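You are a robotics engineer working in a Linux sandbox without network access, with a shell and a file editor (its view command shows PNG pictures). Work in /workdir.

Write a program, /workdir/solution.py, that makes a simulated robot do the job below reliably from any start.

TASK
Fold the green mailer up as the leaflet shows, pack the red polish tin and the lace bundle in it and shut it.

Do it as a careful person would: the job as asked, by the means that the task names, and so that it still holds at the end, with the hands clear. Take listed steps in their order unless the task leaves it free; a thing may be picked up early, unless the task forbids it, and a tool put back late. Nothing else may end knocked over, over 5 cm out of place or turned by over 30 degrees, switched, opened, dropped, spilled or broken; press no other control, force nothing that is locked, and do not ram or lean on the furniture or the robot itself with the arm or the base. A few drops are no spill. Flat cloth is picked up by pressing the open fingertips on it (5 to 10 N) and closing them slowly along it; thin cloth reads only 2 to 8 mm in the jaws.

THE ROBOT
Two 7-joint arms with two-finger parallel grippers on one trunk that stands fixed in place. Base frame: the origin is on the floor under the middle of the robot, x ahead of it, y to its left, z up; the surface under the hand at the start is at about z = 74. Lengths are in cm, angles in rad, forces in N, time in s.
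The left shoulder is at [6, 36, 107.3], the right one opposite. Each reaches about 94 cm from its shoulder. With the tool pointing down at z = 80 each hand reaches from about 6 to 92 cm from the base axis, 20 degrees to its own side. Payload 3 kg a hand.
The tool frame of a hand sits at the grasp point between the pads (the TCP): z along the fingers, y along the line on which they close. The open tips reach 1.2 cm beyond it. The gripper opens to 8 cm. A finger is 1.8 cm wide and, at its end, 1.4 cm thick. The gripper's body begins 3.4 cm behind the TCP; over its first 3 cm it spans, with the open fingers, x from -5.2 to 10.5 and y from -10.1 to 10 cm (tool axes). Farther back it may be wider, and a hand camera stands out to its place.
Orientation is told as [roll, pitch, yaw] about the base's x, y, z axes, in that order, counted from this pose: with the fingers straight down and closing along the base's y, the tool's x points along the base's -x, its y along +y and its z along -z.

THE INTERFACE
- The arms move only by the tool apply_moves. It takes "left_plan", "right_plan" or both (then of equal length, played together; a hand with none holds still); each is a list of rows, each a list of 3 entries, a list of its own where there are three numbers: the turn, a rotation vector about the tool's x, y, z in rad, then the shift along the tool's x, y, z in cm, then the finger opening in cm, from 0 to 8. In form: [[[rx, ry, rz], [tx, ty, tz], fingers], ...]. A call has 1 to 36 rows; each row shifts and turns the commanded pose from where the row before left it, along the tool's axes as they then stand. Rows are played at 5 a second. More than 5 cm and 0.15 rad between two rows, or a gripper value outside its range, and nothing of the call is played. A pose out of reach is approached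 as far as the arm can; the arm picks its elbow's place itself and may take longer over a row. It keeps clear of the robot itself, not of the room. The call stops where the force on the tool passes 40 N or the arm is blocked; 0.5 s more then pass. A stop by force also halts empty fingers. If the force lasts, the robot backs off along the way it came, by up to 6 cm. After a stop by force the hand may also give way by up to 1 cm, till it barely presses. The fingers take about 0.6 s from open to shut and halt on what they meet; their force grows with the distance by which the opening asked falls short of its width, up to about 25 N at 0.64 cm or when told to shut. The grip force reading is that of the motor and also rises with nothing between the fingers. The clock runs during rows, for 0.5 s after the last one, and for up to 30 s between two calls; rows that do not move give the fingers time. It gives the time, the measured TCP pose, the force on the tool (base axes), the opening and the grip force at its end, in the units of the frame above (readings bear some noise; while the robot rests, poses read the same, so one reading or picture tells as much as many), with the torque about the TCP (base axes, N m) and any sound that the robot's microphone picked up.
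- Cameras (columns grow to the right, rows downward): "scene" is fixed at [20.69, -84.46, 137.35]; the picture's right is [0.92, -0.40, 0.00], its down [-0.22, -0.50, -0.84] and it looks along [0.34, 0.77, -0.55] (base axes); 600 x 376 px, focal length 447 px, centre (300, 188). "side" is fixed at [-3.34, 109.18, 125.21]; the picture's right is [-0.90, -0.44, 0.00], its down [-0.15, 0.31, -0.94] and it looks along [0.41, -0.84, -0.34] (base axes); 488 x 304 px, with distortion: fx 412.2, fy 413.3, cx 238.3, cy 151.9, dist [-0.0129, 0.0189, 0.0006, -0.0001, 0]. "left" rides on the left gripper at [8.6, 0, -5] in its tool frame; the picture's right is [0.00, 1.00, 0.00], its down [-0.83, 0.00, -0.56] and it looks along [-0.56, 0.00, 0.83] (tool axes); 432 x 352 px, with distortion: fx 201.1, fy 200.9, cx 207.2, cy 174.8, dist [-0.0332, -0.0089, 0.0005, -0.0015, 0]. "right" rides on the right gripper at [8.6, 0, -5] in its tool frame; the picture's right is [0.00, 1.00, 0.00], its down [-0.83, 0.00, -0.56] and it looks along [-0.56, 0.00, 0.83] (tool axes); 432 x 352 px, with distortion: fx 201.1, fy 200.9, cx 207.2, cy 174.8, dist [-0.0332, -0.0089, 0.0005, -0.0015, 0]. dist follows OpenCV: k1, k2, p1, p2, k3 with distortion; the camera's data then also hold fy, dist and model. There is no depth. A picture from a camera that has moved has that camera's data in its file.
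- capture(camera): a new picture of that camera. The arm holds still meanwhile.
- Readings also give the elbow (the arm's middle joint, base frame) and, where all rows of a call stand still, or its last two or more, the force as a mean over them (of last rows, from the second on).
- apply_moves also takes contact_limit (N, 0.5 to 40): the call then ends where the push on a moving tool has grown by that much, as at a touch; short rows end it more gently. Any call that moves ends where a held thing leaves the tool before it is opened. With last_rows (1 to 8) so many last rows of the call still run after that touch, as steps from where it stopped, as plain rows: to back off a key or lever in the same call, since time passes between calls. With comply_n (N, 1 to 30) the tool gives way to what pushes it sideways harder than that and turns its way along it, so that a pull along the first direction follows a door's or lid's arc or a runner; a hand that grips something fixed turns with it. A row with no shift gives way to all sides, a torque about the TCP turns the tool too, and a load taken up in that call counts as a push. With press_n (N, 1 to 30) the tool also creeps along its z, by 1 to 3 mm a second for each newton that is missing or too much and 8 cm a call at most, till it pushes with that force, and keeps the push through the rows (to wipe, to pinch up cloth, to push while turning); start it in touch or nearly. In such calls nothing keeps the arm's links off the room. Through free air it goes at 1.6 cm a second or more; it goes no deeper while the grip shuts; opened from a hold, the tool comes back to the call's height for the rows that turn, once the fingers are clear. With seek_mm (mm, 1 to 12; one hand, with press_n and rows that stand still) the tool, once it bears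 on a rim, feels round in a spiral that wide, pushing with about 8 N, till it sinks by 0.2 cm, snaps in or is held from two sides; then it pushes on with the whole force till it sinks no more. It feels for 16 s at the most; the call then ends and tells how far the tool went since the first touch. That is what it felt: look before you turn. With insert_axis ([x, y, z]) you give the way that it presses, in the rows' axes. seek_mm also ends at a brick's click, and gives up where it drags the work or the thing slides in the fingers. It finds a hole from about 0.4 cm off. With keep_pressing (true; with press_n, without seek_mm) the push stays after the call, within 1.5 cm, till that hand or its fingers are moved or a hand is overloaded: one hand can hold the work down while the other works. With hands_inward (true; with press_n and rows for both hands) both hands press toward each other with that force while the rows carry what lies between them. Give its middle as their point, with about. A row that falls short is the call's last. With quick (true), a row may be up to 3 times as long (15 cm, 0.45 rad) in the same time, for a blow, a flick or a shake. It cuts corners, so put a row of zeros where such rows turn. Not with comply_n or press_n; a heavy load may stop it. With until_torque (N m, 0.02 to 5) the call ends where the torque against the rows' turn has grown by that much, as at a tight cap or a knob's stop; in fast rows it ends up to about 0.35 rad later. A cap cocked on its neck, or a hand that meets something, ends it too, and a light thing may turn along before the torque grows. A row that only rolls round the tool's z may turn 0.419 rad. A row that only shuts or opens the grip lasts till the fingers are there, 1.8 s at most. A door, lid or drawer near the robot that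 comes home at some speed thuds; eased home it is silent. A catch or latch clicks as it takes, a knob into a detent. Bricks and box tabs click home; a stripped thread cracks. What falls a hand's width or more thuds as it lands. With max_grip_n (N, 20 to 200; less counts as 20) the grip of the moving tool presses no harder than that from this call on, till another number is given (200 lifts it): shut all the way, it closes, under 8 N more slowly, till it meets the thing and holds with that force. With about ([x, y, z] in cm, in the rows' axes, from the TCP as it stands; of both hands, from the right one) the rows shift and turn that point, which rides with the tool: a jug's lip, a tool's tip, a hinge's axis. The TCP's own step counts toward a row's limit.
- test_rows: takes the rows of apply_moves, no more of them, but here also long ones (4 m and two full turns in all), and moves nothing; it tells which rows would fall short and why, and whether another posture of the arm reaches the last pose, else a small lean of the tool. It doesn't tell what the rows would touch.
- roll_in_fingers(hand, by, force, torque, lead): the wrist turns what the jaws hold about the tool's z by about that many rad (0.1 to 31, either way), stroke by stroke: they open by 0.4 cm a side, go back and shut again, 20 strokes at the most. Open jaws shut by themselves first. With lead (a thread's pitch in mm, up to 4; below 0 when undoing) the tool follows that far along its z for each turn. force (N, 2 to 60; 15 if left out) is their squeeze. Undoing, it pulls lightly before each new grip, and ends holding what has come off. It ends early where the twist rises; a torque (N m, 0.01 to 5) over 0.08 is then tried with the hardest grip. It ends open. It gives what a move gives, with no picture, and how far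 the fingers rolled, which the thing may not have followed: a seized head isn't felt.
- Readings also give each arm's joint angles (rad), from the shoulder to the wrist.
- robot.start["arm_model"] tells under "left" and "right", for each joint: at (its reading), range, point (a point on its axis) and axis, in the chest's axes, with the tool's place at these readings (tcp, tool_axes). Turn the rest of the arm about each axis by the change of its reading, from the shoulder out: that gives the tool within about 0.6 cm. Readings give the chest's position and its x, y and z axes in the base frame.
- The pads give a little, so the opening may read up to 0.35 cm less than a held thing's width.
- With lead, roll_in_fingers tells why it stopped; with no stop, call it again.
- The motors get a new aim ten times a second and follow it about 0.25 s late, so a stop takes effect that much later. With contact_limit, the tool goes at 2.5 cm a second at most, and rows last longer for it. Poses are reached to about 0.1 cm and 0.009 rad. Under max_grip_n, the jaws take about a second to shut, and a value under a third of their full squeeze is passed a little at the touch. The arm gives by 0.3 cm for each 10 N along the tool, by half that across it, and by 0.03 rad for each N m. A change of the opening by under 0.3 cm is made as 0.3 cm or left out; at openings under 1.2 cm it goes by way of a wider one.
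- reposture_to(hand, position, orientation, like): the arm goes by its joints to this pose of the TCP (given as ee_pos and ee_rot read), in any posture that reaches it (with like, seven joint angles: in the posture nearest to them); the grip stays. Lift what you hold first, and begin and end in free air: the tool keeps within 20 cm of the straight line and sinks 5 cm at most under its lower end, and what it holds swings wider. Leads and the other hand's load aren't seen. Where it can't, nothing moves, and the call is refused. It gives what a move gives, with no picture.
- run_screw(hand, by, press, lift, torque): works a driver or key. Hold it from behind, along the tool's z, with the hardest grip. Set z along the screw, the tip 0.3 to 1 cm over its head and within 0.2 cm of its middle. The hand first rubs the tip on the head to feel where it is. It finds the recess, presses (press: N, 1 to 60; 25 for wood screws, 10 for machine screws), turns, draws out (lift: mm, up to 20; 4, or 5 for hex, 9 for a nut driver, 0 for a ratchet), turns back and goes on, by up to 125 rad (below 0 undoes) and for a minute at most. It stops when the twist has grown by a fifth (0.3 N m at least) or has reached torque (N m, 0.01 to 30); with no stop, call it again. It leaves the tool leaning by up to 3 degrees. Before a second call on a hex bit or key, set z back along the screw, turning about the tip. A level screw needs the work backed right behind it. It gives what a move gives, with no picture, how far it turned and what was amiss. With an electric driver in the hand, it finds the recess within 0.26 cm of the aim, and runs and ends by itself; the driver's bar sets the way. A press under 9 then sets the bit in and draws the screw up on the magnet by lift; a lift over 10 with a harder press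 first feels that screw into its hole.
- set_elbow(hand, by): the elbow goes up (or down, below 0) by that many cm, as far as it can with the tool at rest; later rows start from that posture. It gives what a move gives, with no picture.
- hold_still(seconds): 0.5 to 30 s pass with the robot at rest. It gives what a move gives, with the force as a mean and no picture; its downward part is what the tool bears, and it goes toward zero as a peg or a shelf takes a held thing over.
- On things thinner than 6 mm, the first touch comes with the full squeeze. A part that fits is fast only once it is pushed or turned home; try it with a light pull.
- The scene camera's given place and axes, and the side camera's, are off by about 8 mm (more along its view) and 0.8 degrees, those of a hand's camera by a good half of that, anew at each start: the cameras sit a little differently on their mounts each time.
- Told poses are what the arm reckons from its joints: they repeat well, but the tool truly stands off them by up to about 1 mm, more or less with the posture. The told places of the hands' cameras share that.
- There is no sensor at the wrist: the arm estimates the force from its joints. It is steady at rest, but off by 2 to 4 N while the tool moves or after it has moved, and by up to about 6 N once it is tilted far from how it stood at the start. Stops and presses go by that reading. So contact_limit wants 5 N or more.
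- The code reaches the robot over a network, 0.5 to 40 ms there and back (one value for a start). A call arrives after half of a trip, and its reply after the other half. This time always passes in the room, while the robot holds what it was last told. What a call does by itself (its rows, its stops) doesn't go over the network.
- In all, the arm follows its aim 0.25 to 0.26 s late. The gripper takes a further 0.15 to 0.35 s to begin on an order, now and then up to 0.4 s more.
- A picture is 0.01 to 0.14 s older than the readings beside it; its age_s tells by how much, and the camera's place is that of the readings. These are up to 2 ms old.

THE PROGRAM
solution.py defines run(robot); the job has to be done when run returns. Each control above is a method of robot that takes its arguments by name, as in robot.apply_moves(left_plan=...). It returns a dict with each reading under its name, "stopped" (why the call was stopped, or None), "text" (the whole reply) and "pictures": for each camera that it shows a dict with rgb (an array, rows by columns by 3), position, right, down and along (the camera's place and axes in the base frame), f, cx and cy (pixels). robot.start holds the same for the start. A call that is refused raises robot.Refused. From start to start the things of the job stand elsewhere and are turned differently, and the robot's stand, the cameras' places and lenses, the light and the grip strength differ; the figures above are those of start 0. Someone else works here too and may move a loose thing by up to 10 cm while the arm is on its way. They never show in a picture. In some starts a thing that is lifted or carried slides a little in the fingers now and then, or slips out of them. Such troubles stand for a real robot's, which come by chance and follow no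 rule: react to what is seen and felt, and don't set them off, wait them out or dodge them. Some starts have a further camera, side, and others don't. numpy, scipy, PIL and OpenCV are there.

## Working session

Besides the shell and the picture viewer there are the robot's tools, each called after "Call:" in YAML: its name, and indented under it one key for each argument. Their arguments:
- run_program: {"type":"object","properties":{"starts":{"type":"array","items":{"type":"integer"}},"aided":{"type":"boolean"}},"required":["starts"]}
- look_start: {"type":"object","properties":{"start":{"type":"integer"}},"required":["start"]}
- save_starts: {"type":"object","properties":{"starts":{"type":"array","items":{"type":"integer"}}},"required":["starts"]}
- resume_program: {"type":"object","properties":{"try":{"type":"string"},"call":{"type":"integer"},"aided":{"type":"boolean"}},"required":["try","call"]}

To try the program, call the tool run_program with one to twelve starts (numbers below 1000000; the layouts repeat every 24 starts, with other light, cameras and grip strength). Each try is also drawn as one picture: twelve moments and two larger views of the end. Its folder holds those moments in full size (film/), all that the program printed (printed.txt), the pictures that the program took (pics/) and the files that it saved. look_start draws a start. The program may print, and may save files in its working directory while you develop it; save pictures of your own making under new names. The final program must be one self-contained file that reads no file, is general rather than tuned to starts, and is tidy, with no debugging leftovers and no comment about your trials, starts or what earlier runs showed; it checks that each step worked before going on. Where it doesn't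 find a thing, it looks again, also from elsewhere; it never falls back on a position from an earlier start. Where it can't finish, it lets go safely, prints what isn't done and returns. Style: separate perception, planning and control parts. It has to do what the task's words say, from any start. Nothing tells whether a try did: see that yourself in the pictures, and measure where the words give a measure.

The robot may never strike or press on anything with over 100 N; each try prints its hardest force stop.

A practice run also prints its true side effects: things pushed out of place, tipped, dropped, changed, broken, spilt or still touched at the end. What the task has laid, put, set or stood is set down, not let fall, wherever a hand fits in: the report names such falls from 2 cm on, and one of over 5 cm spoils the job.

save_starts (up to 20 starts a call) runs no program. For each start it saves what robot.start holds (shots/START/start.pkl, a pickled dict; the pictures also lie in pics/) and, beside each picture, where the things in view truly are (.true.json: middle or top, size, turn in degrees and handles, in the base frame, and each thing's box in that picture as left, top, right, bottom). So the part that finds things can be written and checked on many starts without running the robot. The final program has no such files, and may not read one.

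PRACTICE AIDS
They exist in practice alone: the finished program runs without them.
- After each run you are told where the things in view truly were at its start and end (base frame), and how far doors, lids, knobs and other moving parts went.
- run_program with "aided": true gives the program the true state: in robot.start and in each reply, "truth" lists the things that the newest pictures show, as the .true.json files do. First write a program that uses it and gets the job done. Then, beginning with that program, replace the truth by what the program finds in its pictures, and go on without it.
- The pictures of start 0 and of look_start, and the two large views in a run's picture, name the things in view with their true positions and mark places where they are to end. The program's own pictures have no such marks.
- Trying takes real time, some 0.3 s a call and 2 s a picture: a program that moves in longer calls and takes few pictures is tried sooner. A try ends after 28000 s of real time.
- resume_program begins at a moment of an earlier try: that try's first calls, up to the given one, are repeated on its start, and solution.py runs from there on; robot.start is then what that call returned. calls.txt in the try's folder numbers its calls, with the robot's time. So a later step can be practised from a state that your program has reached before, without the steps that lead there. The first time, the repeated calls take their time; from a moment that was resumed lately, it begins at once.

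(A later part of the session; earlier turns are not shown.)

```bash
cd /workdir && cat src/b_model.py src/c_site.py src/c_zeyes.py
```

```text
# ========================================================================= the mailer's shape

CARD = 0.3                                          # thickness; the creases lie in its middle
AXIS = CARD / 2.0
FRONT_EDGE, BASE_X, LID_X, FLAP_X, FLAP_EDGE = 11.9, 5.65, 11.95, 22.92, 28.5
WING_Y, EAR_Y, BASE_Y, TOP_Y, INNER_Y, SIDE_EDGE = 8.72, 9.49, 9.83, 16.12, 16.8, 22.8
RIM = LID_X - BASE_X + AXIS                         # height of the lid's crease on the folded box
LID = FLAP_X - LID_X
FRONT, BACK, TOP, FLAP = "front wall", "back wall", "lid", "tuck flap"
FRONT_EAR, BACK_EAR, OUTER, RIDGE, INNER, WING = (
    {1: "left " + name, -1: "right " + name}
    for name in ("front ear", "back ear", "outer wall", "wall top", "inner wall", "lid wing"))


def rectangle(x0, x1, y0, y1):
    return [(x0, y0), (x1, y0), (x1, y1), (x0, y1)]


def blank_panels():
    """name: (parent, a point on the crease, heading away from it, convex outline), parents first."""
    flap = [(FLAP_X, 8.25), (26.6, 8.25), (27.8, 7.8), (FLAP_EDGE + 0.05, 6.6)]
    ear = [(0.3, 0.0), (0.3, 4.8), (0.7, 5.2), (4.5, 5.2), (5.85, 2.7), (6.05, 0.0)]
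    wing = [(12.1, WING_Y), (12.65, 10.3), (13.7, 11.6), (15.2, 12.9), (17.0, 14.05), (20.35, 14.05), (22.2, WING_Y)]
    inner = [(-5.35, INNER_Y), (5.35, INNER_Y), (5.02, SIDE_EDGE + 0.15), (-5.02, SIDE_EDGE + 0.15)]
    panels = {
        "base": (None, (0.0, 0.0), 0, rectangle(-BASE_X, BASE_X, -BASE_Y, BASE_Y)),
        FRONT: ("base", (-BASE_X, 0.0), 180, rectangle(-FRONT_EDGE, -BASE_X, -EAR_Y, EAR_Y)),
        BACK: ("base", (BASE_X, 0.0), 0, rectangle(BASE_X, LID_X, -EAR_Y, EAR_Y)),
        TOP: (BACK, (LID_X, 0.0), 0, rectangle(LID_X, FLAP_X, -WING_Y, WING_Y)),
        FLAP: (TOP, (FLAP_X, 0.0), 0, flap + [(x, -y) for x, y in flap[::-1]])}
    for side in (1, -1):
        for name, parent, crease, outline in (
                (FRONT_EAR, FRONT, EAR_Y, [(-BASE_X - x, EAR_Y + y) for x, y in ear]),
                (BACK_EAR, BACK, EAR_Y, [(BASE_X + x, EAR_Y + y) for x, y in ear]),
                (OUTER, "base", BASE_Y, rectangle(-5.7, 5.7, BASE_Y, TOP_Y)),
                (RIDGE, OUTER[side], TOP_Y, rectangle(-5.35, 5.35, TOP_Y, INNER_Y)),
                (INNER, RIDGE[side], INNER_Y, inner),
                (WING, TOP, WING_Y, wing)):
            panels[name[side]] = (parent, (0.0, side * crease), 90 * side, [(x, side * y) for x, y in outline])
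    return panels


PANELS = blank_panels()


def panel_faces(angles):
    """name: the corners of the panel's inner and outer face in the mailer's frame, folded by these angles."""
    moves, faces = {None: (np.eye(3), np.zeros(3))}, {}
    for name, (parent, crease, heading, outline) in PANELS.items():
        rot, shift = moves[parent]
        turn, pivot = lean(heading, -angles.get(name, 0.0)), np.array([*crease, AXIS])
        moves[name] = rot @ turn, shift + rot @ (pivot - turn @ pivot)
        corners = np.array([[(x, y, z) for x, y in outline] for z in (CARD, 0.0)])
        faces[name] = corners @ moves[name][0].T + moves[name][1]
    return faces


class Site:
    """The table's top (least and greatest x and y) and the frame at the foot of the leaflet's face."""

    LEAFLET_HALF, LEAFLET_DEPTH, LEAFLET_HEIGHT, LEAFLET_LEAN = 21.0, 19.3, 26.5, 27.0

    def __init__(self, low, high, leaflet):
        self.low, self.high, self.leaflet = np.array(low, float), np.array(high, float), leaflet

    @classmethod
    def leaflet_corners(cls, leaflet):
        """The corners of the leaflet's face, then those of its stand."""
        half, high = cls.LEAFLET_HALF, cls.LEAFLET_HEIGHT
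        back = high * sin(cls.LEAFLET_LEAN) / cos(cls.LEAFLET_LEAN)
        return leaflet.world([(0, -half, 0), (0, half, 0), (back, half, high), (back, -half, high),
                              (cls.LEAFLET_DEPTH, -half, 0), (cls.LEAFLET_DEPTH, half, 0)])

    def inset(self, point):
        """How far a point lies inside the table's edges."""
        return float(min(*(point[:2] - self.low), *(self.high - point[:2])))

    def leaflet_gap(self, points):
        """How near the nearest of some points comes to the leaflet."""
        x, y, z = self.leaflet.local(points).T
        gaps = np.array([z * sin(self.LEAFLET_LEAN) - x * cos(self.LEAFLET_LEAN), x - self.LEAFLET_DEPTH,
                         np.abs(y) - self.LEAFLET_HALF, z - self.LEAFLET_HEIGHT])
        return float((np.linalg.norm(np.maximum(gaps, 0.0), axis=0) + np.minimum(gaps.max(axis=0), 0.0)).min())



# ================================================================================= perception

def grown(mask, pixels):
    """A mask dilated by some pixels, or eroded if that is below 0."""
    kernel = np.ones((2 * abs(pixels) + 1,) * 2, np.uint8)
    return (cv2.dilate if pixels > 0 else cv2.erode)(mask.astype(np.uint8), kernel) > 0


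def blobs(mask, least):
    """The connected parts of a mask that have at least so many pixels, largest first."""
    _, labels, stats, _ = cv2.connectedComponentsWithStats(mask.astype(np.uint8), connectivity=4)
    sizes = stats[:, cv2.CC_STAT_AREA]
    return [labels == i for i in np.argsort(-sizes) if i and sizes[i] >= least]


class Camera:
    """What is learnt about a hand's camera: how it sits on its mount, and how it renders the table's wood."""

    def __init__(self):
        self.mount, self.wood = np.zeros(6), None


class Picture:
    """A picture without distortion, its colours measured against the wood."""

    def __init__(self, data, camera, opening):
        self.camera, self.told = camera, (np.c_[data["right"], data["down"], data["along"]], data["position"])
        self.lens = np.array([[data["f"], 0, data["cx"]], [0, data.get("fy", data["f"]), data["cy"]], [0, 0, 1]])
        rgb = cv2.undistort(data["rgb"].astype(np.float32), self.lens, np.array(data.get("dist", np.zeros(5))))
        red, green, blue = np.moveaxis(np.log(cv2.GaussianBlur(rgb, (0, 0), 0.6) + 4.0), 2, 0)
        tones = np.stack([red - green, green - blue, green], axis=-1)
        if camera.wood is None:
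            camera.wood = np.median(tones[(abs(red - green - 0.25) < 0.2) & (abs(green - blue - 0.45) < 0.2)], axis=0)
        self.redness, self.yellowness, self.light = np.moveaxis(tones - camera.wood, 2, 0)
        self.free = ~self.fingers(opening) & grown(rgb.sum(axis=2) > 0, -2)
        self.wood = (abs(self.redness) < 0.12) & (abs(self.yellowness) < 0.13) & (self.light > -1.0) & self.free
        self.green = (self.redness < -0.36) & (self.yellowness > -0.24) & self.free

    def fingers(self, opening):
        """The part of the picture that the hand's own fingers and body may hide."""
        axes, position = self.told
        tool = axes @ CAMERA_AXES.T
        finger = np.array([(x, opening / 2.0 + y, z) for x in (-1.1, 1.1) for y, z in (
            (-0.15, 1.3), (1.6, 1.3), (-0.15, -1.4), (3.4, -1.6))] + [(x, y, -3.4) for x in (-1.3, 1.3) for y in (3.5, 9.5)])
        body = np.array([(x, y, -3.2) for x in (-2.6, 2.6) for y in (-10.0, 10.0)])
        return np.any([self.covered(position + (part - CAMERA) @ tool.T)
                       for part in (finger, finger * (1, -1, 1), body)], axis=0)

    def place(self):
        """The camera's axes and position."""
        (axes, position), mount = self.told, self.camera.mount
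        return axes @ Rotation.from_rotvec(mount[:3]).as_matrix(), position + axes @ mount[3:]

    def rays(self, pixels):
        rays = np.c_[pixels, np.ones(len(pixels))] @ np.linalg.inv(self.lens).T
        return rays / np.linalg.norm(rays, axis=1)[:, None]

    def on_table(self, mask, height=0.0):
        """The points at a height over the table that the pixels of a mask show."""
        axes, position = self.place()
        rays = self.rays(np.argwhere(mask)[:, ::-1]) @ axes.T
        rays = rays[rays[:, 2] < -0.2]
        return position + rays * (TABLE + height - position[2]) / rays[:, 2:]

    def pixels(self, points):
        axes, position = self.place()
        seen = (points - position) @ axes @ self.lens.T
        return np.clip(seen[..., :2] / np.maximum(seen[..., 2:], 0.1), -9e3, 9e3).astype(np.float32)

    def covered(self, points):
        """The mask of the convex hull of some points."""
        hull = cv2.convexHull(self.pixels(points).astype(np.int32))
        return cv2.fillConvexPoly(np.zeros(self.light.shape, np.uint8), hull, 1) > 0

    def from_above(self, mask, points):
        """A mask, read at points of the table."""
        return cv2.remap(mask.astype(np.uint8), self.pixels(points), None, cv2.INTER_NEAREST) > 0


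class Sight:
    """What a picture shows of a thing: rays to its outline, to pixels on it and to pixels beside it.

    The outline runs where level passes zero between the masks on and beside.
    """

    def __init__(self, picture, level, on, beside, spacing):
        self.picture, outline = picture, []
        between = grown(grown(on, -1), 3) & grown(grown(beside, -1), 4)
        for step in ((0, 1), (1, 0)):
            ahead = np.roll(level, (-step[0], -step[1]), (0, 1))
            crossing = between & (level * ahead < 0)
            share = level[crossing] / (level - ahead)[crossing]
            outline.append((np.argwhere(crossing) + share[:, None] * step)[:, ::-1])
        outline = np.vstack(outline)
        parts = [outline[::len(outline) // 500 + 1]] + [
            spacing * np.argwhere(grown(mask, -1)[::spacing, ::spacing])[:, ::-1] for mask in (on, beside)]
        self.rays, self.counts = picture.rays(np.vstack(parts)), [len(part) for part in parts]
        self.least = np.repeat([-np.inf, 0.0, -np.inf], self.counts)
        self.most = np.repeat([np.inf, np.inf, 0.0], self.counts)

    def misfit(self, plates):
        """By how many cm each ray misses what it should meet.

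        A plate is a pair of convex faces, of which the one toward the camera is seen.
        """
        axes, position = self.picture.place()
        plates = (plates - position) @ axes
        upper = np.sum((plates[:, 0, 0] - plates[:, 1, 0]) * plates[:, 0, 0], axis=1) < 0.0
        corners = np.where(upper[:, None, None], plates[:, 0], plates[:, 1])
        ahead = np.roll(corners, 1, axis=1)
        planes = np.cross(corners, ahead)
        planes *= (np.linalg.norm(corners + ahead, axis=2) / 2.0 / np.linalg.norm(planes, axis=2))[..., None]
        planes *= -np.sign(np.einsum("pci,pi->p", planes, corners.mean(axis=1)))[:, None, None]
        outside = (planes @ self.rays.T).max(axis=1).min(axis=0)
        return np.clip(outside, self.least, self.most)


def with_corners(polygon, count=8):
    """The same polygon with so many corners, the added ones along its first edge."""
    polygon = np.asarray(polygon, float)
    return np.vstack([np.linspace(polygon[0], polygon[1], count - len(polygon) + 2), polygon[2:]])


def mailer_plates(box, angles):
    return box.world([[with_corners(face) for face in faces] for faces in panel_faces(angles).values()])


def stacked(outline, layers):
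    """Plates for a thing that is made of level layers (height, scale in x, scale in y) of one outline."""
    return np.array([[[(x * long, y * wide, z) for x, y in outline]] * 2 for z, long, wide in layers])


SHAPES = {
    TIN: stacked([polar((0, 0), 2.72, deg) for deg in range(0, 360, 20)], [(z, 1, 1) for z in (0.9, 1.4, 1.95)]),
    LACE: stacked([(5.1, 0.75), (3.0, 1.2), (-3.0, 1.2), (-5.1, 0.75), (-5.1, -0.75), (-3.0, -1.2), (3.0, -1.2),
                   (5.1, -0.75)], [(0.2, 0.96, 0.8), (0.6, 1, 1), (1.1, 1, 1), (1.6, 0.9, 0.75)])}


def cost(misfit, scale):
    return float(np.mean(np.log1p((misfit / scale) ** 2)))


def settle(misfit, prior, spread, scales, start=None):
    """The values near a prior that make a misfit small. Rays that miss by more than a scale count less and less."""
    values, spread = np.array(prior if start is None else start, float), np.array(spread, float)
    for scale in scales:
        now = misfit(values)
        slopes = np.array([misfit(values + 0.01 * step) - now for step in np.diag(spread)]) / 0.01
        weighted = slopes / (8.0 * (scale ** 2 + now ** 2))     # neighbouring rays err alike
        values -= spread * np.linalg.solve(weighted @ slopes.T + np.eye(len(values)),
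                                           weighted @ now + (values - prior) / spread)
    return values


class Eyes:
    """Keeps track of the table, the mailer with all its angles and the loose things, by the hands' cameras."""

    COARSE, FINE = (2.0, 2.0, 1.0, 1.0, 0.5), (0.4, 0.3, 0.2, 0.15, 0.1, 0.1, 0.08)

    def __init__(self, robot):
        self.robot, self.cameras = robot, {hand: Camera() for hand in OTHER}
        self.site, self.box, self.things = None, None, {}
        self.angles, self.moved = {name: 0.0 for name in PANELS if name != "base"}, set()

    def shoot(self, hand, opening):
        return Picture(self.robot.capture(camera=hand)["pictures"][hand], self.cameras[hand], opening)

    # ------------------------------------------------------------------------------------- the site

    def find_site(self, pictures):
        """The table ends where, seen from above, the wood gives out."""
        xs, ys = np.arange(0.0, 130.0, 0.5), np.arange(-90.0, 90.0, 0.5)
        grid = np.stack(np.broadcast_arrays(xs[:, None], ys, TABLE), axis=-1)
        top = np.any([picture.from_above(picture.wood | picture.green, grid) for picture in pictures], axis=0)

        def ends(along, share):
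            run = along[blobs(share[None] > 0.35, 1)[0][0]]
            return run[0], run[-1]

        require(top.mean() > 0.1, "the table is not in sight")
        near, far = ends(xs, top[:, abs(ys - 15.0) < 25.0].mean(axis=1))
        right, left = ends(ys, top[abs(xs - near - 15.0) < 12.0].mean(axis=0))
        self.site = Site((near, right), (far, left), self.find_leaflet(pictures))

    def find_leaflet(self, pictures):
        """Its face is the largest bright patch that stands on the wood."""
        sights, centres = [], []
        for picture in pictures:
            bright = (picture.light > 0.25) & (picture.yellowness < -0.17) & picture.free
            face = grown(grown(bright, 3), -3)
            for blob in blobs(face, 2500)[:1]:
                near = grown(blob, 40)
                sights.append(Sight(picture, -0.15 - picture.yellowness, blob & bright, picture.wood & near, 7))
                centres.append(picture.on_table(blob, 8.0))
        require(sights, "the leaflet is not in sight")
        x, y, _ = np.median(np.vstack(centres), axis=0)
        face = np.array([[Site.leaflet_corners(Frame(0, 0, 0))[:4] - (0, 0, TABLE)] * 2])
        starts = itertools.product(x + np.arange(-16, 9, 4), y + np.arange(-16, 17, 4), range(-30, 31, 10))
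        return self.best_place(lambda place: place.world(face), sights, starts)[1]

    def best_place(self, plates, sights, starts):
        """The misfit and the place of a rigid shape that suit some sights best."""
        def misfit(values):
            shape = plates(Frame(*values))
            return np.concatenate([sight.misfit(shape) for sight in sights])

        starts = sorted(starts, key=lambda values: cost(misfit(values), 2.0))[:8]
        fits = [settle(misfit, values, (8, 8, 30), self.COARSE + self.FINE[:3]) for values in starts]
        best = min(fits, key=lambda values: cost(misfit(values), 0.3))
        return misfit(best), Frame(*best[:2], wrap(best[2]))

    # ----------------------------------------------------------------------------------- the mailer

    def off_leaflet(self, picture):
        return ~grown(picture.covered(Site.leaflet_corners(self.site.leaflet)), 3)

    def mailer_sight(self, picture):
        return Sight(picture, -0.26 - picture.redness, picture.green & self.off_leaflet(picture), picture.wood, 9)

    def find_mailer(self, pictures):
        sights = [self.mailer_sight(picture) for picture in pictures]
        green = np.vstack([picture.on_table(picture.green & self.off_leaflet(picture), 2.0) for picture in pictures])
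        require(len(green) > 500, "the mailer is not in sight")
        shape = mailer_plates(Frame(0, 0, 0), self.angles) - (0, 0, TABLE)
        middle, centre = np.median(green, axis=0), shape.mean(axis=(0, 1, 2))
        starts = [(*(middle + (x, y, 0) - yaw(heading) @ centre)[:2], heading)
                  for x in (-6, -2, 2, 6) for y in (-6, -2, 2, 6) for heading in range(-180, 180, 15)]
        self.box = self.best_place(lambda place: place.world(shape), sights, starts)[1]

    def calibrate(self, pictures):
        """Learns how the cameras sit from views of the flat blank. Tells whether they all agree."""
        sights, cameras = [self.mailer_sight(picture) for picture in pictures], list(self.cameras.values())

        def misfits(values):
            self.box, cameras[0].mount, cameras[1].mount = Frame(*values[:3]), values[3:9], values[9:]
            plates = mailer_plates(self.box, self.angles)
            return [sight.misfit(plates) for sight in sights]

        prior = np.r_[self.box.origin[:2], self.box.heading, np.zeros(12)]
        spread = np.r_[3.0, 3.0, 5.0, np.tile([0.01, 0.01, 0.01, 0.5, 0.5, 0.8], 2)]
        values = settle(lambda values: np.concatenate(misfits(values)), prior, spread, self.COARSE[2:] + self.FINE)
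        return all(np.mean(abs(misfit) > 0.4) < 0.1 for misfit in misfits(values))

    def expect(self, angles):
        """Notes what some creases have been folded to."""
        self.angles.update(angles)
        self.moved.update(angles)

    def track(self, pictures, doubtful=()):
        """Measures the mailer's place and angles. Doubtful creases may stand at any angle."""
        sights, names = [self.mailer_sight(picture) for picture in pictures], list(self.angles)

        def misfit(values):
            plates = mailer_plates(Frame(*values[:3]), dict(zip(names, values[3:])))
            return np.concatenate([sight.misfit(plates) for sight in sights])

        def fitted():
            prior = np.array([*self.box.origin[:2], self.box.heading, *self.angles.values()])
            spread = np.array([3.0, 3.0, 8.0] + [6.0 if name in {*self.moved, *doubtful} else 1.5 for name in names])
            values = settle(misfit, prior, spread, self.COARSE[1:] + self.FINE[:2])
            for index in 2 * [3 + names.index(name) for name in doubtful]:
                trials = [np.r_[values[:index], deg, values[index + 1:]] for deg in range(-30, 131, 8)]
                best = min(trials, key=lambda trial: cost(misfit(trial), 0.3))
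                if cost(misfit(best), 0.3) < cost(misfit(values), 0.3) - 0.01:
                    prior[index] = best[index]
                    values = settle(misfit, prior, spread, self.FINE[:3], best)
            values = settle(misfit, prior, spread, self.FINE, values)
            return np.sum(abs(misfit(values)) > 0.5) / (1 + sum(sum(s.counts[:2]) for s in sights)), values

        wrong, values = fitted()
        if wrong > 0.12:
            self.find_mailer(pictures)
            wrong, values = min((wrong, values), fitted(), key=lambda fit: fit[0])
        self.box, self.angles, self.moved = Frame(*values[:3]), dict(zip(names, values[3:])), set()
        self.wrong = wrong
        require(wrong < 0.3, "the mailer does not look as it should")

    # ----------------------------------------------------------------------------- the loose things

    def find(self, name, pictures, floor=0.0, remember=True):
        """Where a loose thing lies, if some picture shows it; floor is the height of its underside."""
        fits = [fit for picture in pictures for fit in self.candidates(name, picture, floor)]
        overlap, place = max(fits, key=lambda fit: fit[0], default=(0.0, None))
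        if overlap < 0.6:
            return None
        heading = self.things[name].heading if name in self.things else 180.0
        place = Frame(*place.origin[:2], heading + (name == LACE) * wrap(2.0 * (place.heading - heading)) / 2.0)
        if remember:
            self.things[name] = place
        return place

    def contents(self, picture):
        """From a picture into the open box: how many things' worth of its floor is covered, and on which side."""
        floor, rim = (picture.covered(self.box.world([(x, y, z) for x in (-5.0, 5.0) for y in (-8.4, 8.4)]))
                      for z in (1.5, RIM))
        covered = grown(grown(floor & rim & picture.free & ~picture.green, -1), 1)
        self.area = area = 10.0 * 16.8 * covered.sum() / floor.sum()
        count = int(area > 10.0) + int(area > 32.0)
        return count, int(np.sign(self.box.local(picture.on_table(covered, 1.5))[:, 1].mean())) if count else 0

    def candidates(self, name, picture, floor):
        """Patches that are bluer than wood and have the thing's colours: how well it covers them, and where."""
        level = np.minimum(np.maximum(picture.redness, 0.0) - picture.yellowness - 0.12, picture.redness + 0.36)
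        patches, shape = (level > 0) & picture.free & self.off_leaflet(picture), SHAPES[name] + (0.0, 0.0, floor)
        for blob in blobs(grown(grown(grown(patches, 1), -2), 1), 60):
            points, red = picture.on_table(blob, floor + 1.2), np.mean(picture.redness[blob] > 0.15)
            banded = np.ptp(np.percentile(picture.light[blob], (12, 88))) > 0.5 and picture.redness[blob].mean() > -0.14
            if len(points) > 30 and 2.5 < np.ptp(points, axis=0).max() < 16.0 and (red > 0.4 if name == TIN else red < 0.4 and banded):
                middle, size = points.mean(axis=0), int(np.sqrt(blob.sum()))
                heading = bearing(np.linalg.svd(points - middle, full_matrices=False)[2][0])
                sight = Sight(picture, level, blob, (picture.wood | picture.green) & grown(blob, size), size // 12 + 1)
                place = self.best_place(lambda place: place.world(shape), [sight], [(*middle[:2], heading)])[1]
                model = picture.covered(place.world(shape.reshape(-1, 3)))
                if self.site.inset(place.origin) > 0.0:
                    yield (model & blob).sum() / (model | blob).sum(), place
```

```bash
cd /workdir && cat src/d_arm.py src/e_fold.py
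```

```text
# ============================================================================ planning: arms

class Kinematics:
    """One arm, from the model that the robot tells at the start."""

    def __init__(self, start, hand):
        model = start["arm_model"][hand]
        axes, chest = np.array(start["chest axes"]).T, np.array(start["chest position"])
        self.zero, self.limits = np.array(model["at"]), np.array(model["range"])
        self.points = np.array(model["point"]) @ axes.T + chest
        self.axes = np.array(model["axis"]) @ axes.T
        self.axes /= np.linalg.norm(self.axes, axis=1)[:, None]
        self.tcp, self.tool = axes @ model["tcp"] + chest, axes @ np.array(model["tool_axes"]).T
        self.hand, self.shoulder = hand, self.points[1]

    def parked(self, pose):
        """The pose with this orientation that has the wrist over the parking place."""
        return Pose(np.add(PARK[self.hand], (0.0, 0.0, WRIST)), pose.rot, pose.opening).backed(-WRIST)

    def way_up(self, pose):
        """The poses by which the hand leaves a pose upward. Near its shoulder it has to go outward as well."""
        cramped = 37.0 - np.linalg.norm((pose.backed(WRIST).p - self.shoulder)[:2])
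        if cramped < 0.0:
            return [pose.over(OVERHEAD)]
        outward = toward(bearing(self.parked(pose).p - pose.p))
        return [pose.over(TABLE + 11.0), pose.over(OVERHEAD).shifted(1.2 * cramped * outward)]

    def forward(self, q):
        rot, shift, points, axes = np.eye(3), np.zeros(3), [], []
        turns = Rotation.from_rotvec(self.axes * (q - self.zero)[:, None]).as_matrix()
        for turn, point, axis in zip(turns, self.points, self.axes):
            points.append(rot @ point + shift)
            axes.append(rot @ axis)
            shift, rot = shift + rot @ (point - turn @ point), rot @ turn
        return rot @ self.tcp + shift, rot @ self.tool, np.array(points), np.array(axes)

    def solve(self, pose, q, rounds=8, swivel=None):
        """Least joint motion from q to the pose; with swivel, the elbow is drawn that far out."""
        for i in range(rounds):
            p, rot, points, axes = self.forward(q)
            error = np.r_[(pose.p - p) / 30.0, rotvec(pose.rot @ rot.T)]
            steering = swivel is not None and i < rounds - 6
            if np.linalg.norm(error) < 1e-3 and not steering:
                break
            jac = np.vstack([np.cross(axes, p - points).T / 30.0, axes.T])
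            inverse = jac.T @ np.linalg.inv(jac @ jac.T + 1e-3 * np.eye(6))
            step = inverse @ error
            if steering:
                step += (np.eye(7) - inverse @ jac)[:, 2] * (swivel - q[2])
            q = np.clip(q + step * min(1.0, 0.5 / (np.abs(step).max() + 1e-9)), *self.limits.T)
        return q, np.linalg.norm(error), points

    def ease(self, q, points):
        """How far a posture is from joint limits, singular wrists and a low or inward elbow."""
        limit = np.minimum(q - self.limits[:, 0], self.limits[:, 1] - q).min()
        elbow = points[3] - points[0]
        return min(limit + 0.25, 0.8 * q[5], (elbow[2] + 10.0) / 25.0, (SIDE_OF[self.hand] * elbow[1] + 25.0) / 25.0)

    def follow(self, q, poses):
        """The worst ease along a path that is tracked from q, and the last posture."""
        worst = 9.0
        for pose in poses:
            q, error, points = self.solve(pose, q)
            worst = min(worst, self.ease(q, points) if error < 4e-3 else -error)
            if worst < 0.0:
                break
        return worst, q

    def posture_for(self, path):
        """How well the arm can follow a path (below 0: not at all), and the parked posture in which to set out."""
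        way = self.way_up(path[0])[::-1]
        legs = (dense(self.parked(path[0]), [self.parked(path[0]), way[0]], 8.0, 20.0),
                dense(way[0], way[1:] + path[:1], 8.0, 20.0), dense(path[0], path, 8.0, 20.0))
        best = (-9.0, None)
        for low, swivel, (roll, twist) in itertools.product((2, 1), (1.1, 0.7, 0.2), ((-1, -2.4), (-1, 0.6), (1, -0.8))):
            before, after = sum(legs[:low], []), sum(legs[low:], [])
            seed = np.array([0.2 - 0.5 * swivel, 0.4 + 0.6 * swivel, swivel, 2.0, roll * swivel, 1.1, twist])
            q = self.solve(before[-1], seed, 24, swivel)[0]
            score = self.follow(q, after)[0]
            if score > best[0] + 0.02:
                on_the_way, q = self.follow(q, before[::-1])
                best = max(best, (min(score, 1.5 * on_the_way), q), key=lambda option: option[0])
            if best[0] > 0.45:
                break
        return best

# ============================================================================ planning: folds

class Section:
    """A plane across a crease, in which the fingers close. Its points are (out, up).

    At roll 0 the fingers point against up; roll tips the tool outward, pitch toward its camera.
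    """

    def __init__(self, box, origin, out, up, camera):
        self.box, self.origin, self.out, self.up = box, np.array(origin, float), np.array(out), np.array(up)
        self.axis = np.cross(self.up, self.out)
        x = self.axis * np.sign(self.axis @ camera)
        self.rot = np.c_[x, np.cross(x, self.up), -self.up]
        self.outer = np.sign(self.rot[:, 1] @ self.out)

    @classmethod
    def level(cls, box, heading, offset, along, camera):
        """Across a crease on the table that lies at offset toward heading; along goes to the left."""
        return cls(box, yaw(heading) @ (offset, along, 0.0), toward(heading), (0, 0, 1), toward(camera))

    def far(self, point, roll, opening=8.0, reach=TIP, pitch=0.0):
        """The outer pad, at reach along the finger, on the point."""
        rot = spin(self.axis, roll) @ self.rot @ spin((0, 1, 0), -pitch)
        return self.box.pose(self.origin + point[0] * self.out + point[1] * self.up, rot, opening,
                             (0.0, self.outer * opening / 2.0, reach))

    def near(self, point, roll, opening, pitch=0.0):
        """The end of the inner pad on the point."""
        return self.far(polar(point, opening, -roll), roll, opening, TIP, pitch)

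    def span(self, near, far, pitch=0.0):
        """The end of each pad on its point."""
        gap = (far[0] - near[0], near[1] - far[1])
        return self.far(far, bearing(gap), np.hypot(*gap), TIP, pitch)

    def pinch(self, point, deg, opening=0.0, pitch=0.0):
        """The TCP on a point of a panel that stands at this angle."""
        return self.far(point, 90.0 - deg, 0.0, 0.0, pitch).opened(opening)

    def felt(self, pose, opening):
        """The point at which the outer pad of a hand pose ends."""
        offset = self.box.local(pose.p + pose.rot @ (0.0, self.outer * opening / 2.0, TIP)) - self.origin
        return offset @ self.out, offset @ self.up


def arc(radius, deg):
    """A point of a panel that is folded up about a crease on the table."""
    return polar((0.0, AXIS), radius, deg)


def skin(radius, deg, crease=(0.0, 0.0), gap=0.0):
    """A point on the outer face of a panel that is folded inward from upright."""
    return polar(polar(crease, radius, 90.0 + deg), AXIS + gap, deg)


def resting_on(box, point, camera, opening, leaning):
    """The open finger tips on a flat panel, the tool leaning toward a heading."""
    rot = lean(leaning, 15.0) @ down(camera)
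    return box.pose((*point, CARD + 0.88 * sin(15.0)), rot, opening)


class HandleFold:
    """Lifts an inner wall off the table by the friction of a pad on its edge; it then serves as a handle."""

    EDGE, ROLL = SIDE_EDGE - INNER_Y, 2.6

    def __init__(self, box, side, camera=180, holder_camera=-90):
        self.cut = cut = Section.level(box, 90 * side, INNER_Y, 0.0, camera)
        self.holder = resting_on(box, (0.0, -side * (3.0 if holder_camera < 0 else 6.0)),
                                 holder_camera * side, 5.6, -90 * side)
        self.start = self.at(0.9, 1.0)
        self.rise = [self.at(-0.18 - up * up / 22.0, up, 3.0 * up) for up in (0.5, 1.0, 1.5, 2.0, 2.5, 3.0)]
        self.close = [cut.far((4.6, 3.8), 20), cut.far((3.8, 4.5), 28), cut.far(arc(5.7, 55), 35)
                      ] + [cut.far(arc(4.6, 53), 35, opening, 0.0) for opening in (8, 6.5, 5, 3.5, 2)]
        self.grip = cut.pinch(arc(4.6, 55), 55)

    def at(self, beyond, up, roll=0.0):
        """The outer pad this far beyond the edge."""
        return self.cut.far((self.EDGE + beyond, up), self.ROLL + roll)


class BackFold:
    """Folds the back wall by the lid, which the left hand takes from behind."""

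    LEVER = FLAP_EDGE - BASE_X

    def __init__(self, box):
        self.box, self.cut = box, Section.level(box, 0, BASE_X, -1.5, 90)
        hook = [self.cut.far(arc(self.LEVER - 0.1, deg), 25, 8.0, -0.3) for deg in range(5, 66, 6)]
        self.start = self.cut.far((self.LEVER + 2.0, 2.1), 25, 8.0, -0.3)
        self.stroke = hook + [self.cut.far(arc(self.LEVER - 1.5, deg), 90 - deg) for deg in (71, 77, 83, 89)]
        self.unhook = self.stroke[:4:-1] + [self.cut.far(arc(self.LEVER + 2.0, 28), 25, 8.0, -0.3)]
        self.holder = resting_on(box, (0.0, -18.6), -90, 7.0, -90)

    def tilt(self, grip):
        return self.box.tilted(grip, 0, -FRONT_EDGE, 5.5)

    def push(self, radius, deg):
        """The shut fingers on the outside of the back wall and the lid."""
        point = polar(arc(radius, deg), AXIS, deg - 90.0)
        return self.cut.far(point, np.clip(160.0 - deg, 0.0, 28.0), -2.0 * FINGER).opened(0.0)

    def swing(self, begin):
        return [self.push(self.LEVER - 1.3 - min(deg, 90) / 180.0, deg) for deg in (*np.arange(begin, 130, 6), 132)]

    def slide(self):
        return [self.push(radius, 132) for radius in (self.LEVER - 1.8, 17.0, 12.0, 8.0, 5.2)]

    def path(self, begin):
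        return [self.push(self.LEVER + 2.0, begin)] + self.swing(begin) + self.slide() + [self.push(5.2, 170)]

    def angle_felt(self, pose):
        out, up = self.cut.felt(pose, -2.0 * FINGER)
        return bearing((out, up - AXIS)) % 360.0 + 1.7


class FrontFold:
    """Takes the front wall while the blank is tilted about the back crease, and folds it up."""

    TILT = 36

    def __init__(self, box):
        self.box, self.cut = box, Section.level(box, 180, BASE_X, -5.5, 90)
        self.catch = self.at(14, self.TILT)
        self.lower = [self.at(14 + 1.25 * (self.TILT - tilt), tilt) for tilt in range(self.TILT - 6, -1, -6)]
        self.fold = [self.at(deg) for deg in (68, 76, 84, 92, 100, 108, 115)]

    def at(self, deg, tilt=0.0):
        return self.tilt(self.cut.pinch(arc(4.35, deg), deg), tilt)

    def tilt(self, pose, deg):
        return self.box.tilted(pose, 180, -BASE_X, deg)


def front_grip(box, hand, deg=90.0):
    """A pinch on the front wall near the hand's own end of it."""
    side = SIDE_OF[hand]
    return Section.level(box, 180, BASE_X, -7.0 * side, 90 * side).pinch(arc(4.35, deg), deg, pitch=12.0)


def side_grip(box, hand):
    """A pinch on the finished side wall, leaning away from the lid."""
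    return box.pose((-3.6, EAR_Y * SIDE_OF[hand], 5.2), lean(180, 25) @ down(180), 0.0, (0.0, 0.0, 0.0))


def lid_nudge(box, side):
    """Draws the top of the upright lid forward, which sets the back wall upright."""
    cut = Section.level(box, 0, 0.0, 4.0 * side, 90 * side)
    return lambda x: cut.far((x, 21.0), 0.0)


def back_ear_hook(box, side):
    """The first fold of a back ear, with the hand leaning clear of the lid and its wing."""
    path = []
    for x, y, z, opening, tilt in ((8.7, 18.0, 7.2, 8, 9), (8.7, 13.2, 3.8, 8, 9), (6.0, 13.1, 3.8, 8, 4),
                                   (3.6, 12.6, 3.8, 6, 0), (2.3, 11.0, 3.8, 4, 0), (2.0, 9.5, 3.8, 3, 0)):
        rot = lean(180, tilt) @ lean(90 * side, 56) @ down(-90 * side)
        path.append(box.pose((x, side * y, z), rot, opening, pad(rot, opening, 0)))
    return path, [path[-1].backed(8.0).raised(2.0)]


def ear_sweep(box, side, back):
    """One finger sweeps an ear far into the box, so that it springs back to square. The way in and out."""
    rot, end = lean(180, 33 if back else 0) @ down(180), 1 if back else -1

    def finger(x, y):
        opening = np.clip(20.0 - 2.0 * y, 0.0, 8.0)
        return box.pose((end * x, side * y, 3.8 if back else 3.3), rot, opening,
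                        pad(rot, opening + FINGER, -90 * side))

    way = [(2.4, 15.5)] if back else [(8.8, 13.3), (5.5, 13.6), (3.4, 12.8), (2.5, 11.0)]
    path = [finger(*point) for point in way + [(2.45, 10.0), (2.5, 7.6), (3.5, 6.3)]]
    return [path[0].backed(6.0)] + path, [path[-2], path[-3], finger(2.4, 12.0), finger(2.4, 12.0).backed(6.0)]


class SideFold:
    """Raises an outer wall, rolls the inner wall over the ears and presses its tabs home."""

    WALL, RIDGE_WIDTH, GRIP = TOP_Y - BASE_Y, INNER_Y - TOP_Y, 5.1

    def __init__(self, box, side):
        self.cut = cut = Section.level(box, 90 * side, BASE_Y, side, 180)
        self.hook = [cut.far((15.0, 1.6), 38), cut.far((11.0, 1.6), 38)]
        tip = polar((6.9, 0.7), self.GRIP - TIP, 53)
        self.close = [cut.far((10.2, 2.5), 37, 6.5)] + [cut.far(tip, 35, opening) for opening in (4.5, 3.0, 1.5)]
        self.grip = self.pinch(0.0, 55, 3)
        self.crease = [self.pinch(0.0, 64, 2), self.pinch(0.2, 73, 1)
                       ] + [self.pinch(1.0, deg, 0, 17) for deg in (82, 90, 98, 106)]
        self.lift = [self.pinch(0.2, deg, wall, ridge) for wall, deg, ridge in (
            (0, 92, 15), (0, 80, 12), (15, 82, 8), (30, 86, 6), (45, 91, 5), (60, 97, 4), (75, 104, 4), (87, 112, 4))]
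        held = polar(arc(self.WALL + self.RIDGE_WIDTH, 87), self.GRIP - 0.2 - TIP, 112)
        self.bend = [cut.far(held, -22, opening) for opening in (1.5, 3.0, 5.0)] + [
            cut.far(self.face(deg, radius, ridge), roll, 5.0)
            for deg, radius, ridge, roll in ((25, 3.0, 8, 5), (48, 2.8, 12, 22), (66, 2.8, 17, 35))]
        self.swap = [cut.far(self.face(66, 2.8, 17), 35, opening) for opening in (4, 3, 2, 1, 0, 0, 0)]
        touch = self.face(73, 2.0, 19)
        self.level = [cut.near(self.face(70, 2.4, 18), 20, 0.0), cut.near(touch, 5, 0.0)]
        self.straddle = [cut.near(touch, 5, opening) for opening in (2, 4, 6, 7, 7, 7)
                         ] + [cut.span(touch, (out, 5.25)) for out in (4.2, 2.4, 0.7)]
        self.roll = [cut.span(self.face(deg, radius, ridge), (out, up)) for deg, radius, ridge, out, up in (
            (90, 2.8, 22, 0.4, 5.3), (110, 3.3, 24, 0.3, 5.0), (130, 3.8, 26, 0.25, 4.5),
            (145, 4.2, 30, 0.2, 3.5), (158, 4.3, 40, 0.2, 2.95), (168, 4.1, 50, 0.2, 2.85))]
        self.clamp = cut.near((-0.8, 2.6), 0, 0.92)

    def pinch(self, deeper, deg, wall, ridge=20):
        """A pinch on the inner wall as it points at deg."""
        crease = polar(arc(self.WALL, wall), self.RIDGE_WIDTH, wall + ridge)
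        return self.cut.pinch(polar(crease, self.GRIP - deeper, deg), deg)

    def face(self, deg, radius, ridge):
        """A point on the outside of the inner wall, rolled by deg over the upright outer wall."""
        return skin(radius, deg, polar(arc(self.WALL, 90), self.RIDGE_WIDTH, 90 + ridge))

    def path(self):
        return self.hook + self.close + self.crease + self.lift + self.bend + self.level + self.straddle + self.roll


def flap_grip(box, lid, deg):
    """The left hand's pinch on the end of the tuck flap, from the side."""
    cut = Section(box, (BASE_X, 7.4, RIM), (1, 0, 0), (0, 0, 1), (0, -1, 0))
    return cut.pinch(polar(polar((0, 0), LID, 90 + lid), 4.4, 90 + lid + deg), 90 + lid + deg, pitch=-76.0)


def wing_fold(box, side):
    """Pushes a wing in from behind, straddles wing and lid, and squeezes the wing flat on the lid."""
    cut, pitch = Section(box, (BASE_X, WING_Y * side, 12.6), (1, 0, 0), (0, side, 0), (0, 0, 1)), 15.0
    push = [cut.near((3.0, 4.0), 40, 0.0, pitch)] + [
        cut.near(skin(radius, deg, (-give, 0.0)), roll, 0.0, pitch) for deg, radius, give, roll in (
            (0, 4.0, 0.0, 40), (20, 3.8, 0.3, 40), (40, 3.4, 0.5, 35), (60, 2.8, 0.4, 22), (78, 2.3, 0.2, 8))]
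    touch = skin(2.3, 80)
    straddle = [cut.near(touch, 6, min(opening, 5.0), pitch) for opening in np.arange(0.5, 6.1, 0.5)
                ] + [cut.span(touch, (2.0, -1.0), pitch), cut.span(skin(2.5, 88), (0.9, -1.4), pitch)]
    squeeze = [cut.span(skin(radius, deg), (0.2, up), pitch) for deg, radius, up in (
        (100, 2.7, -1.6), (115, 2.9, -2.0), (130, 3.1, -2.5), (145, 3.2, -2.9), (160, 3.2, -3.1))
    ] + [cut.far((AXIS, -3.2), 0, opening, TIP, pitch) for opening in (0.9, 0.5)]
    return push, straddle, squeeze


def lid_tuck(box):
    """One finger steers the flap behind the front wall while the other brings the lid down."""
    cut = Section(box, (BASE_X, 0.0, RIM), (1, 0, 0), (0, 0, 1), (0, 1, 0))
    steer = [cut.span(skin(on_flap, lid + flap, polar((0, 0), LID, 90 + lid)), skin(LID - on_lid, lid, gap=gap))
             for lid, flap, on_flap, on_lid, gap in (
                 (0, 48, 4.0, -0.3, 1.0), (0, 56, 4.0, 0.0, 1.0), (8, 70, 4.1, 1.3, 0.7), (16, 82, 4.2, 3.0, 0.4),
                 (26, 91, 4.2, 4.8, 0.2), (38, 99, 4.2, 6.0, 0.0), (48, 107, 4.2, 6.0, 0.0),
                 (56, 114, 4.2, 6.0, 0.0), (62, 114, 4.1, 6.0, 0.0), (68, 107, 3.6, 6.0, 0.0))]
    lower = [cut.far(skin(5.0, 68), -10, opening) for opening in (7.0, 7.5, 8.0, 8.0)
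             ] + [cut.far(skin(5.0, lid), roll) for lid, roll in ((72, -8), (77, -5), (82, -2), (87, 0), (90, 0))]
    return [steer[0].backed(4.0)] + steer, lower
```

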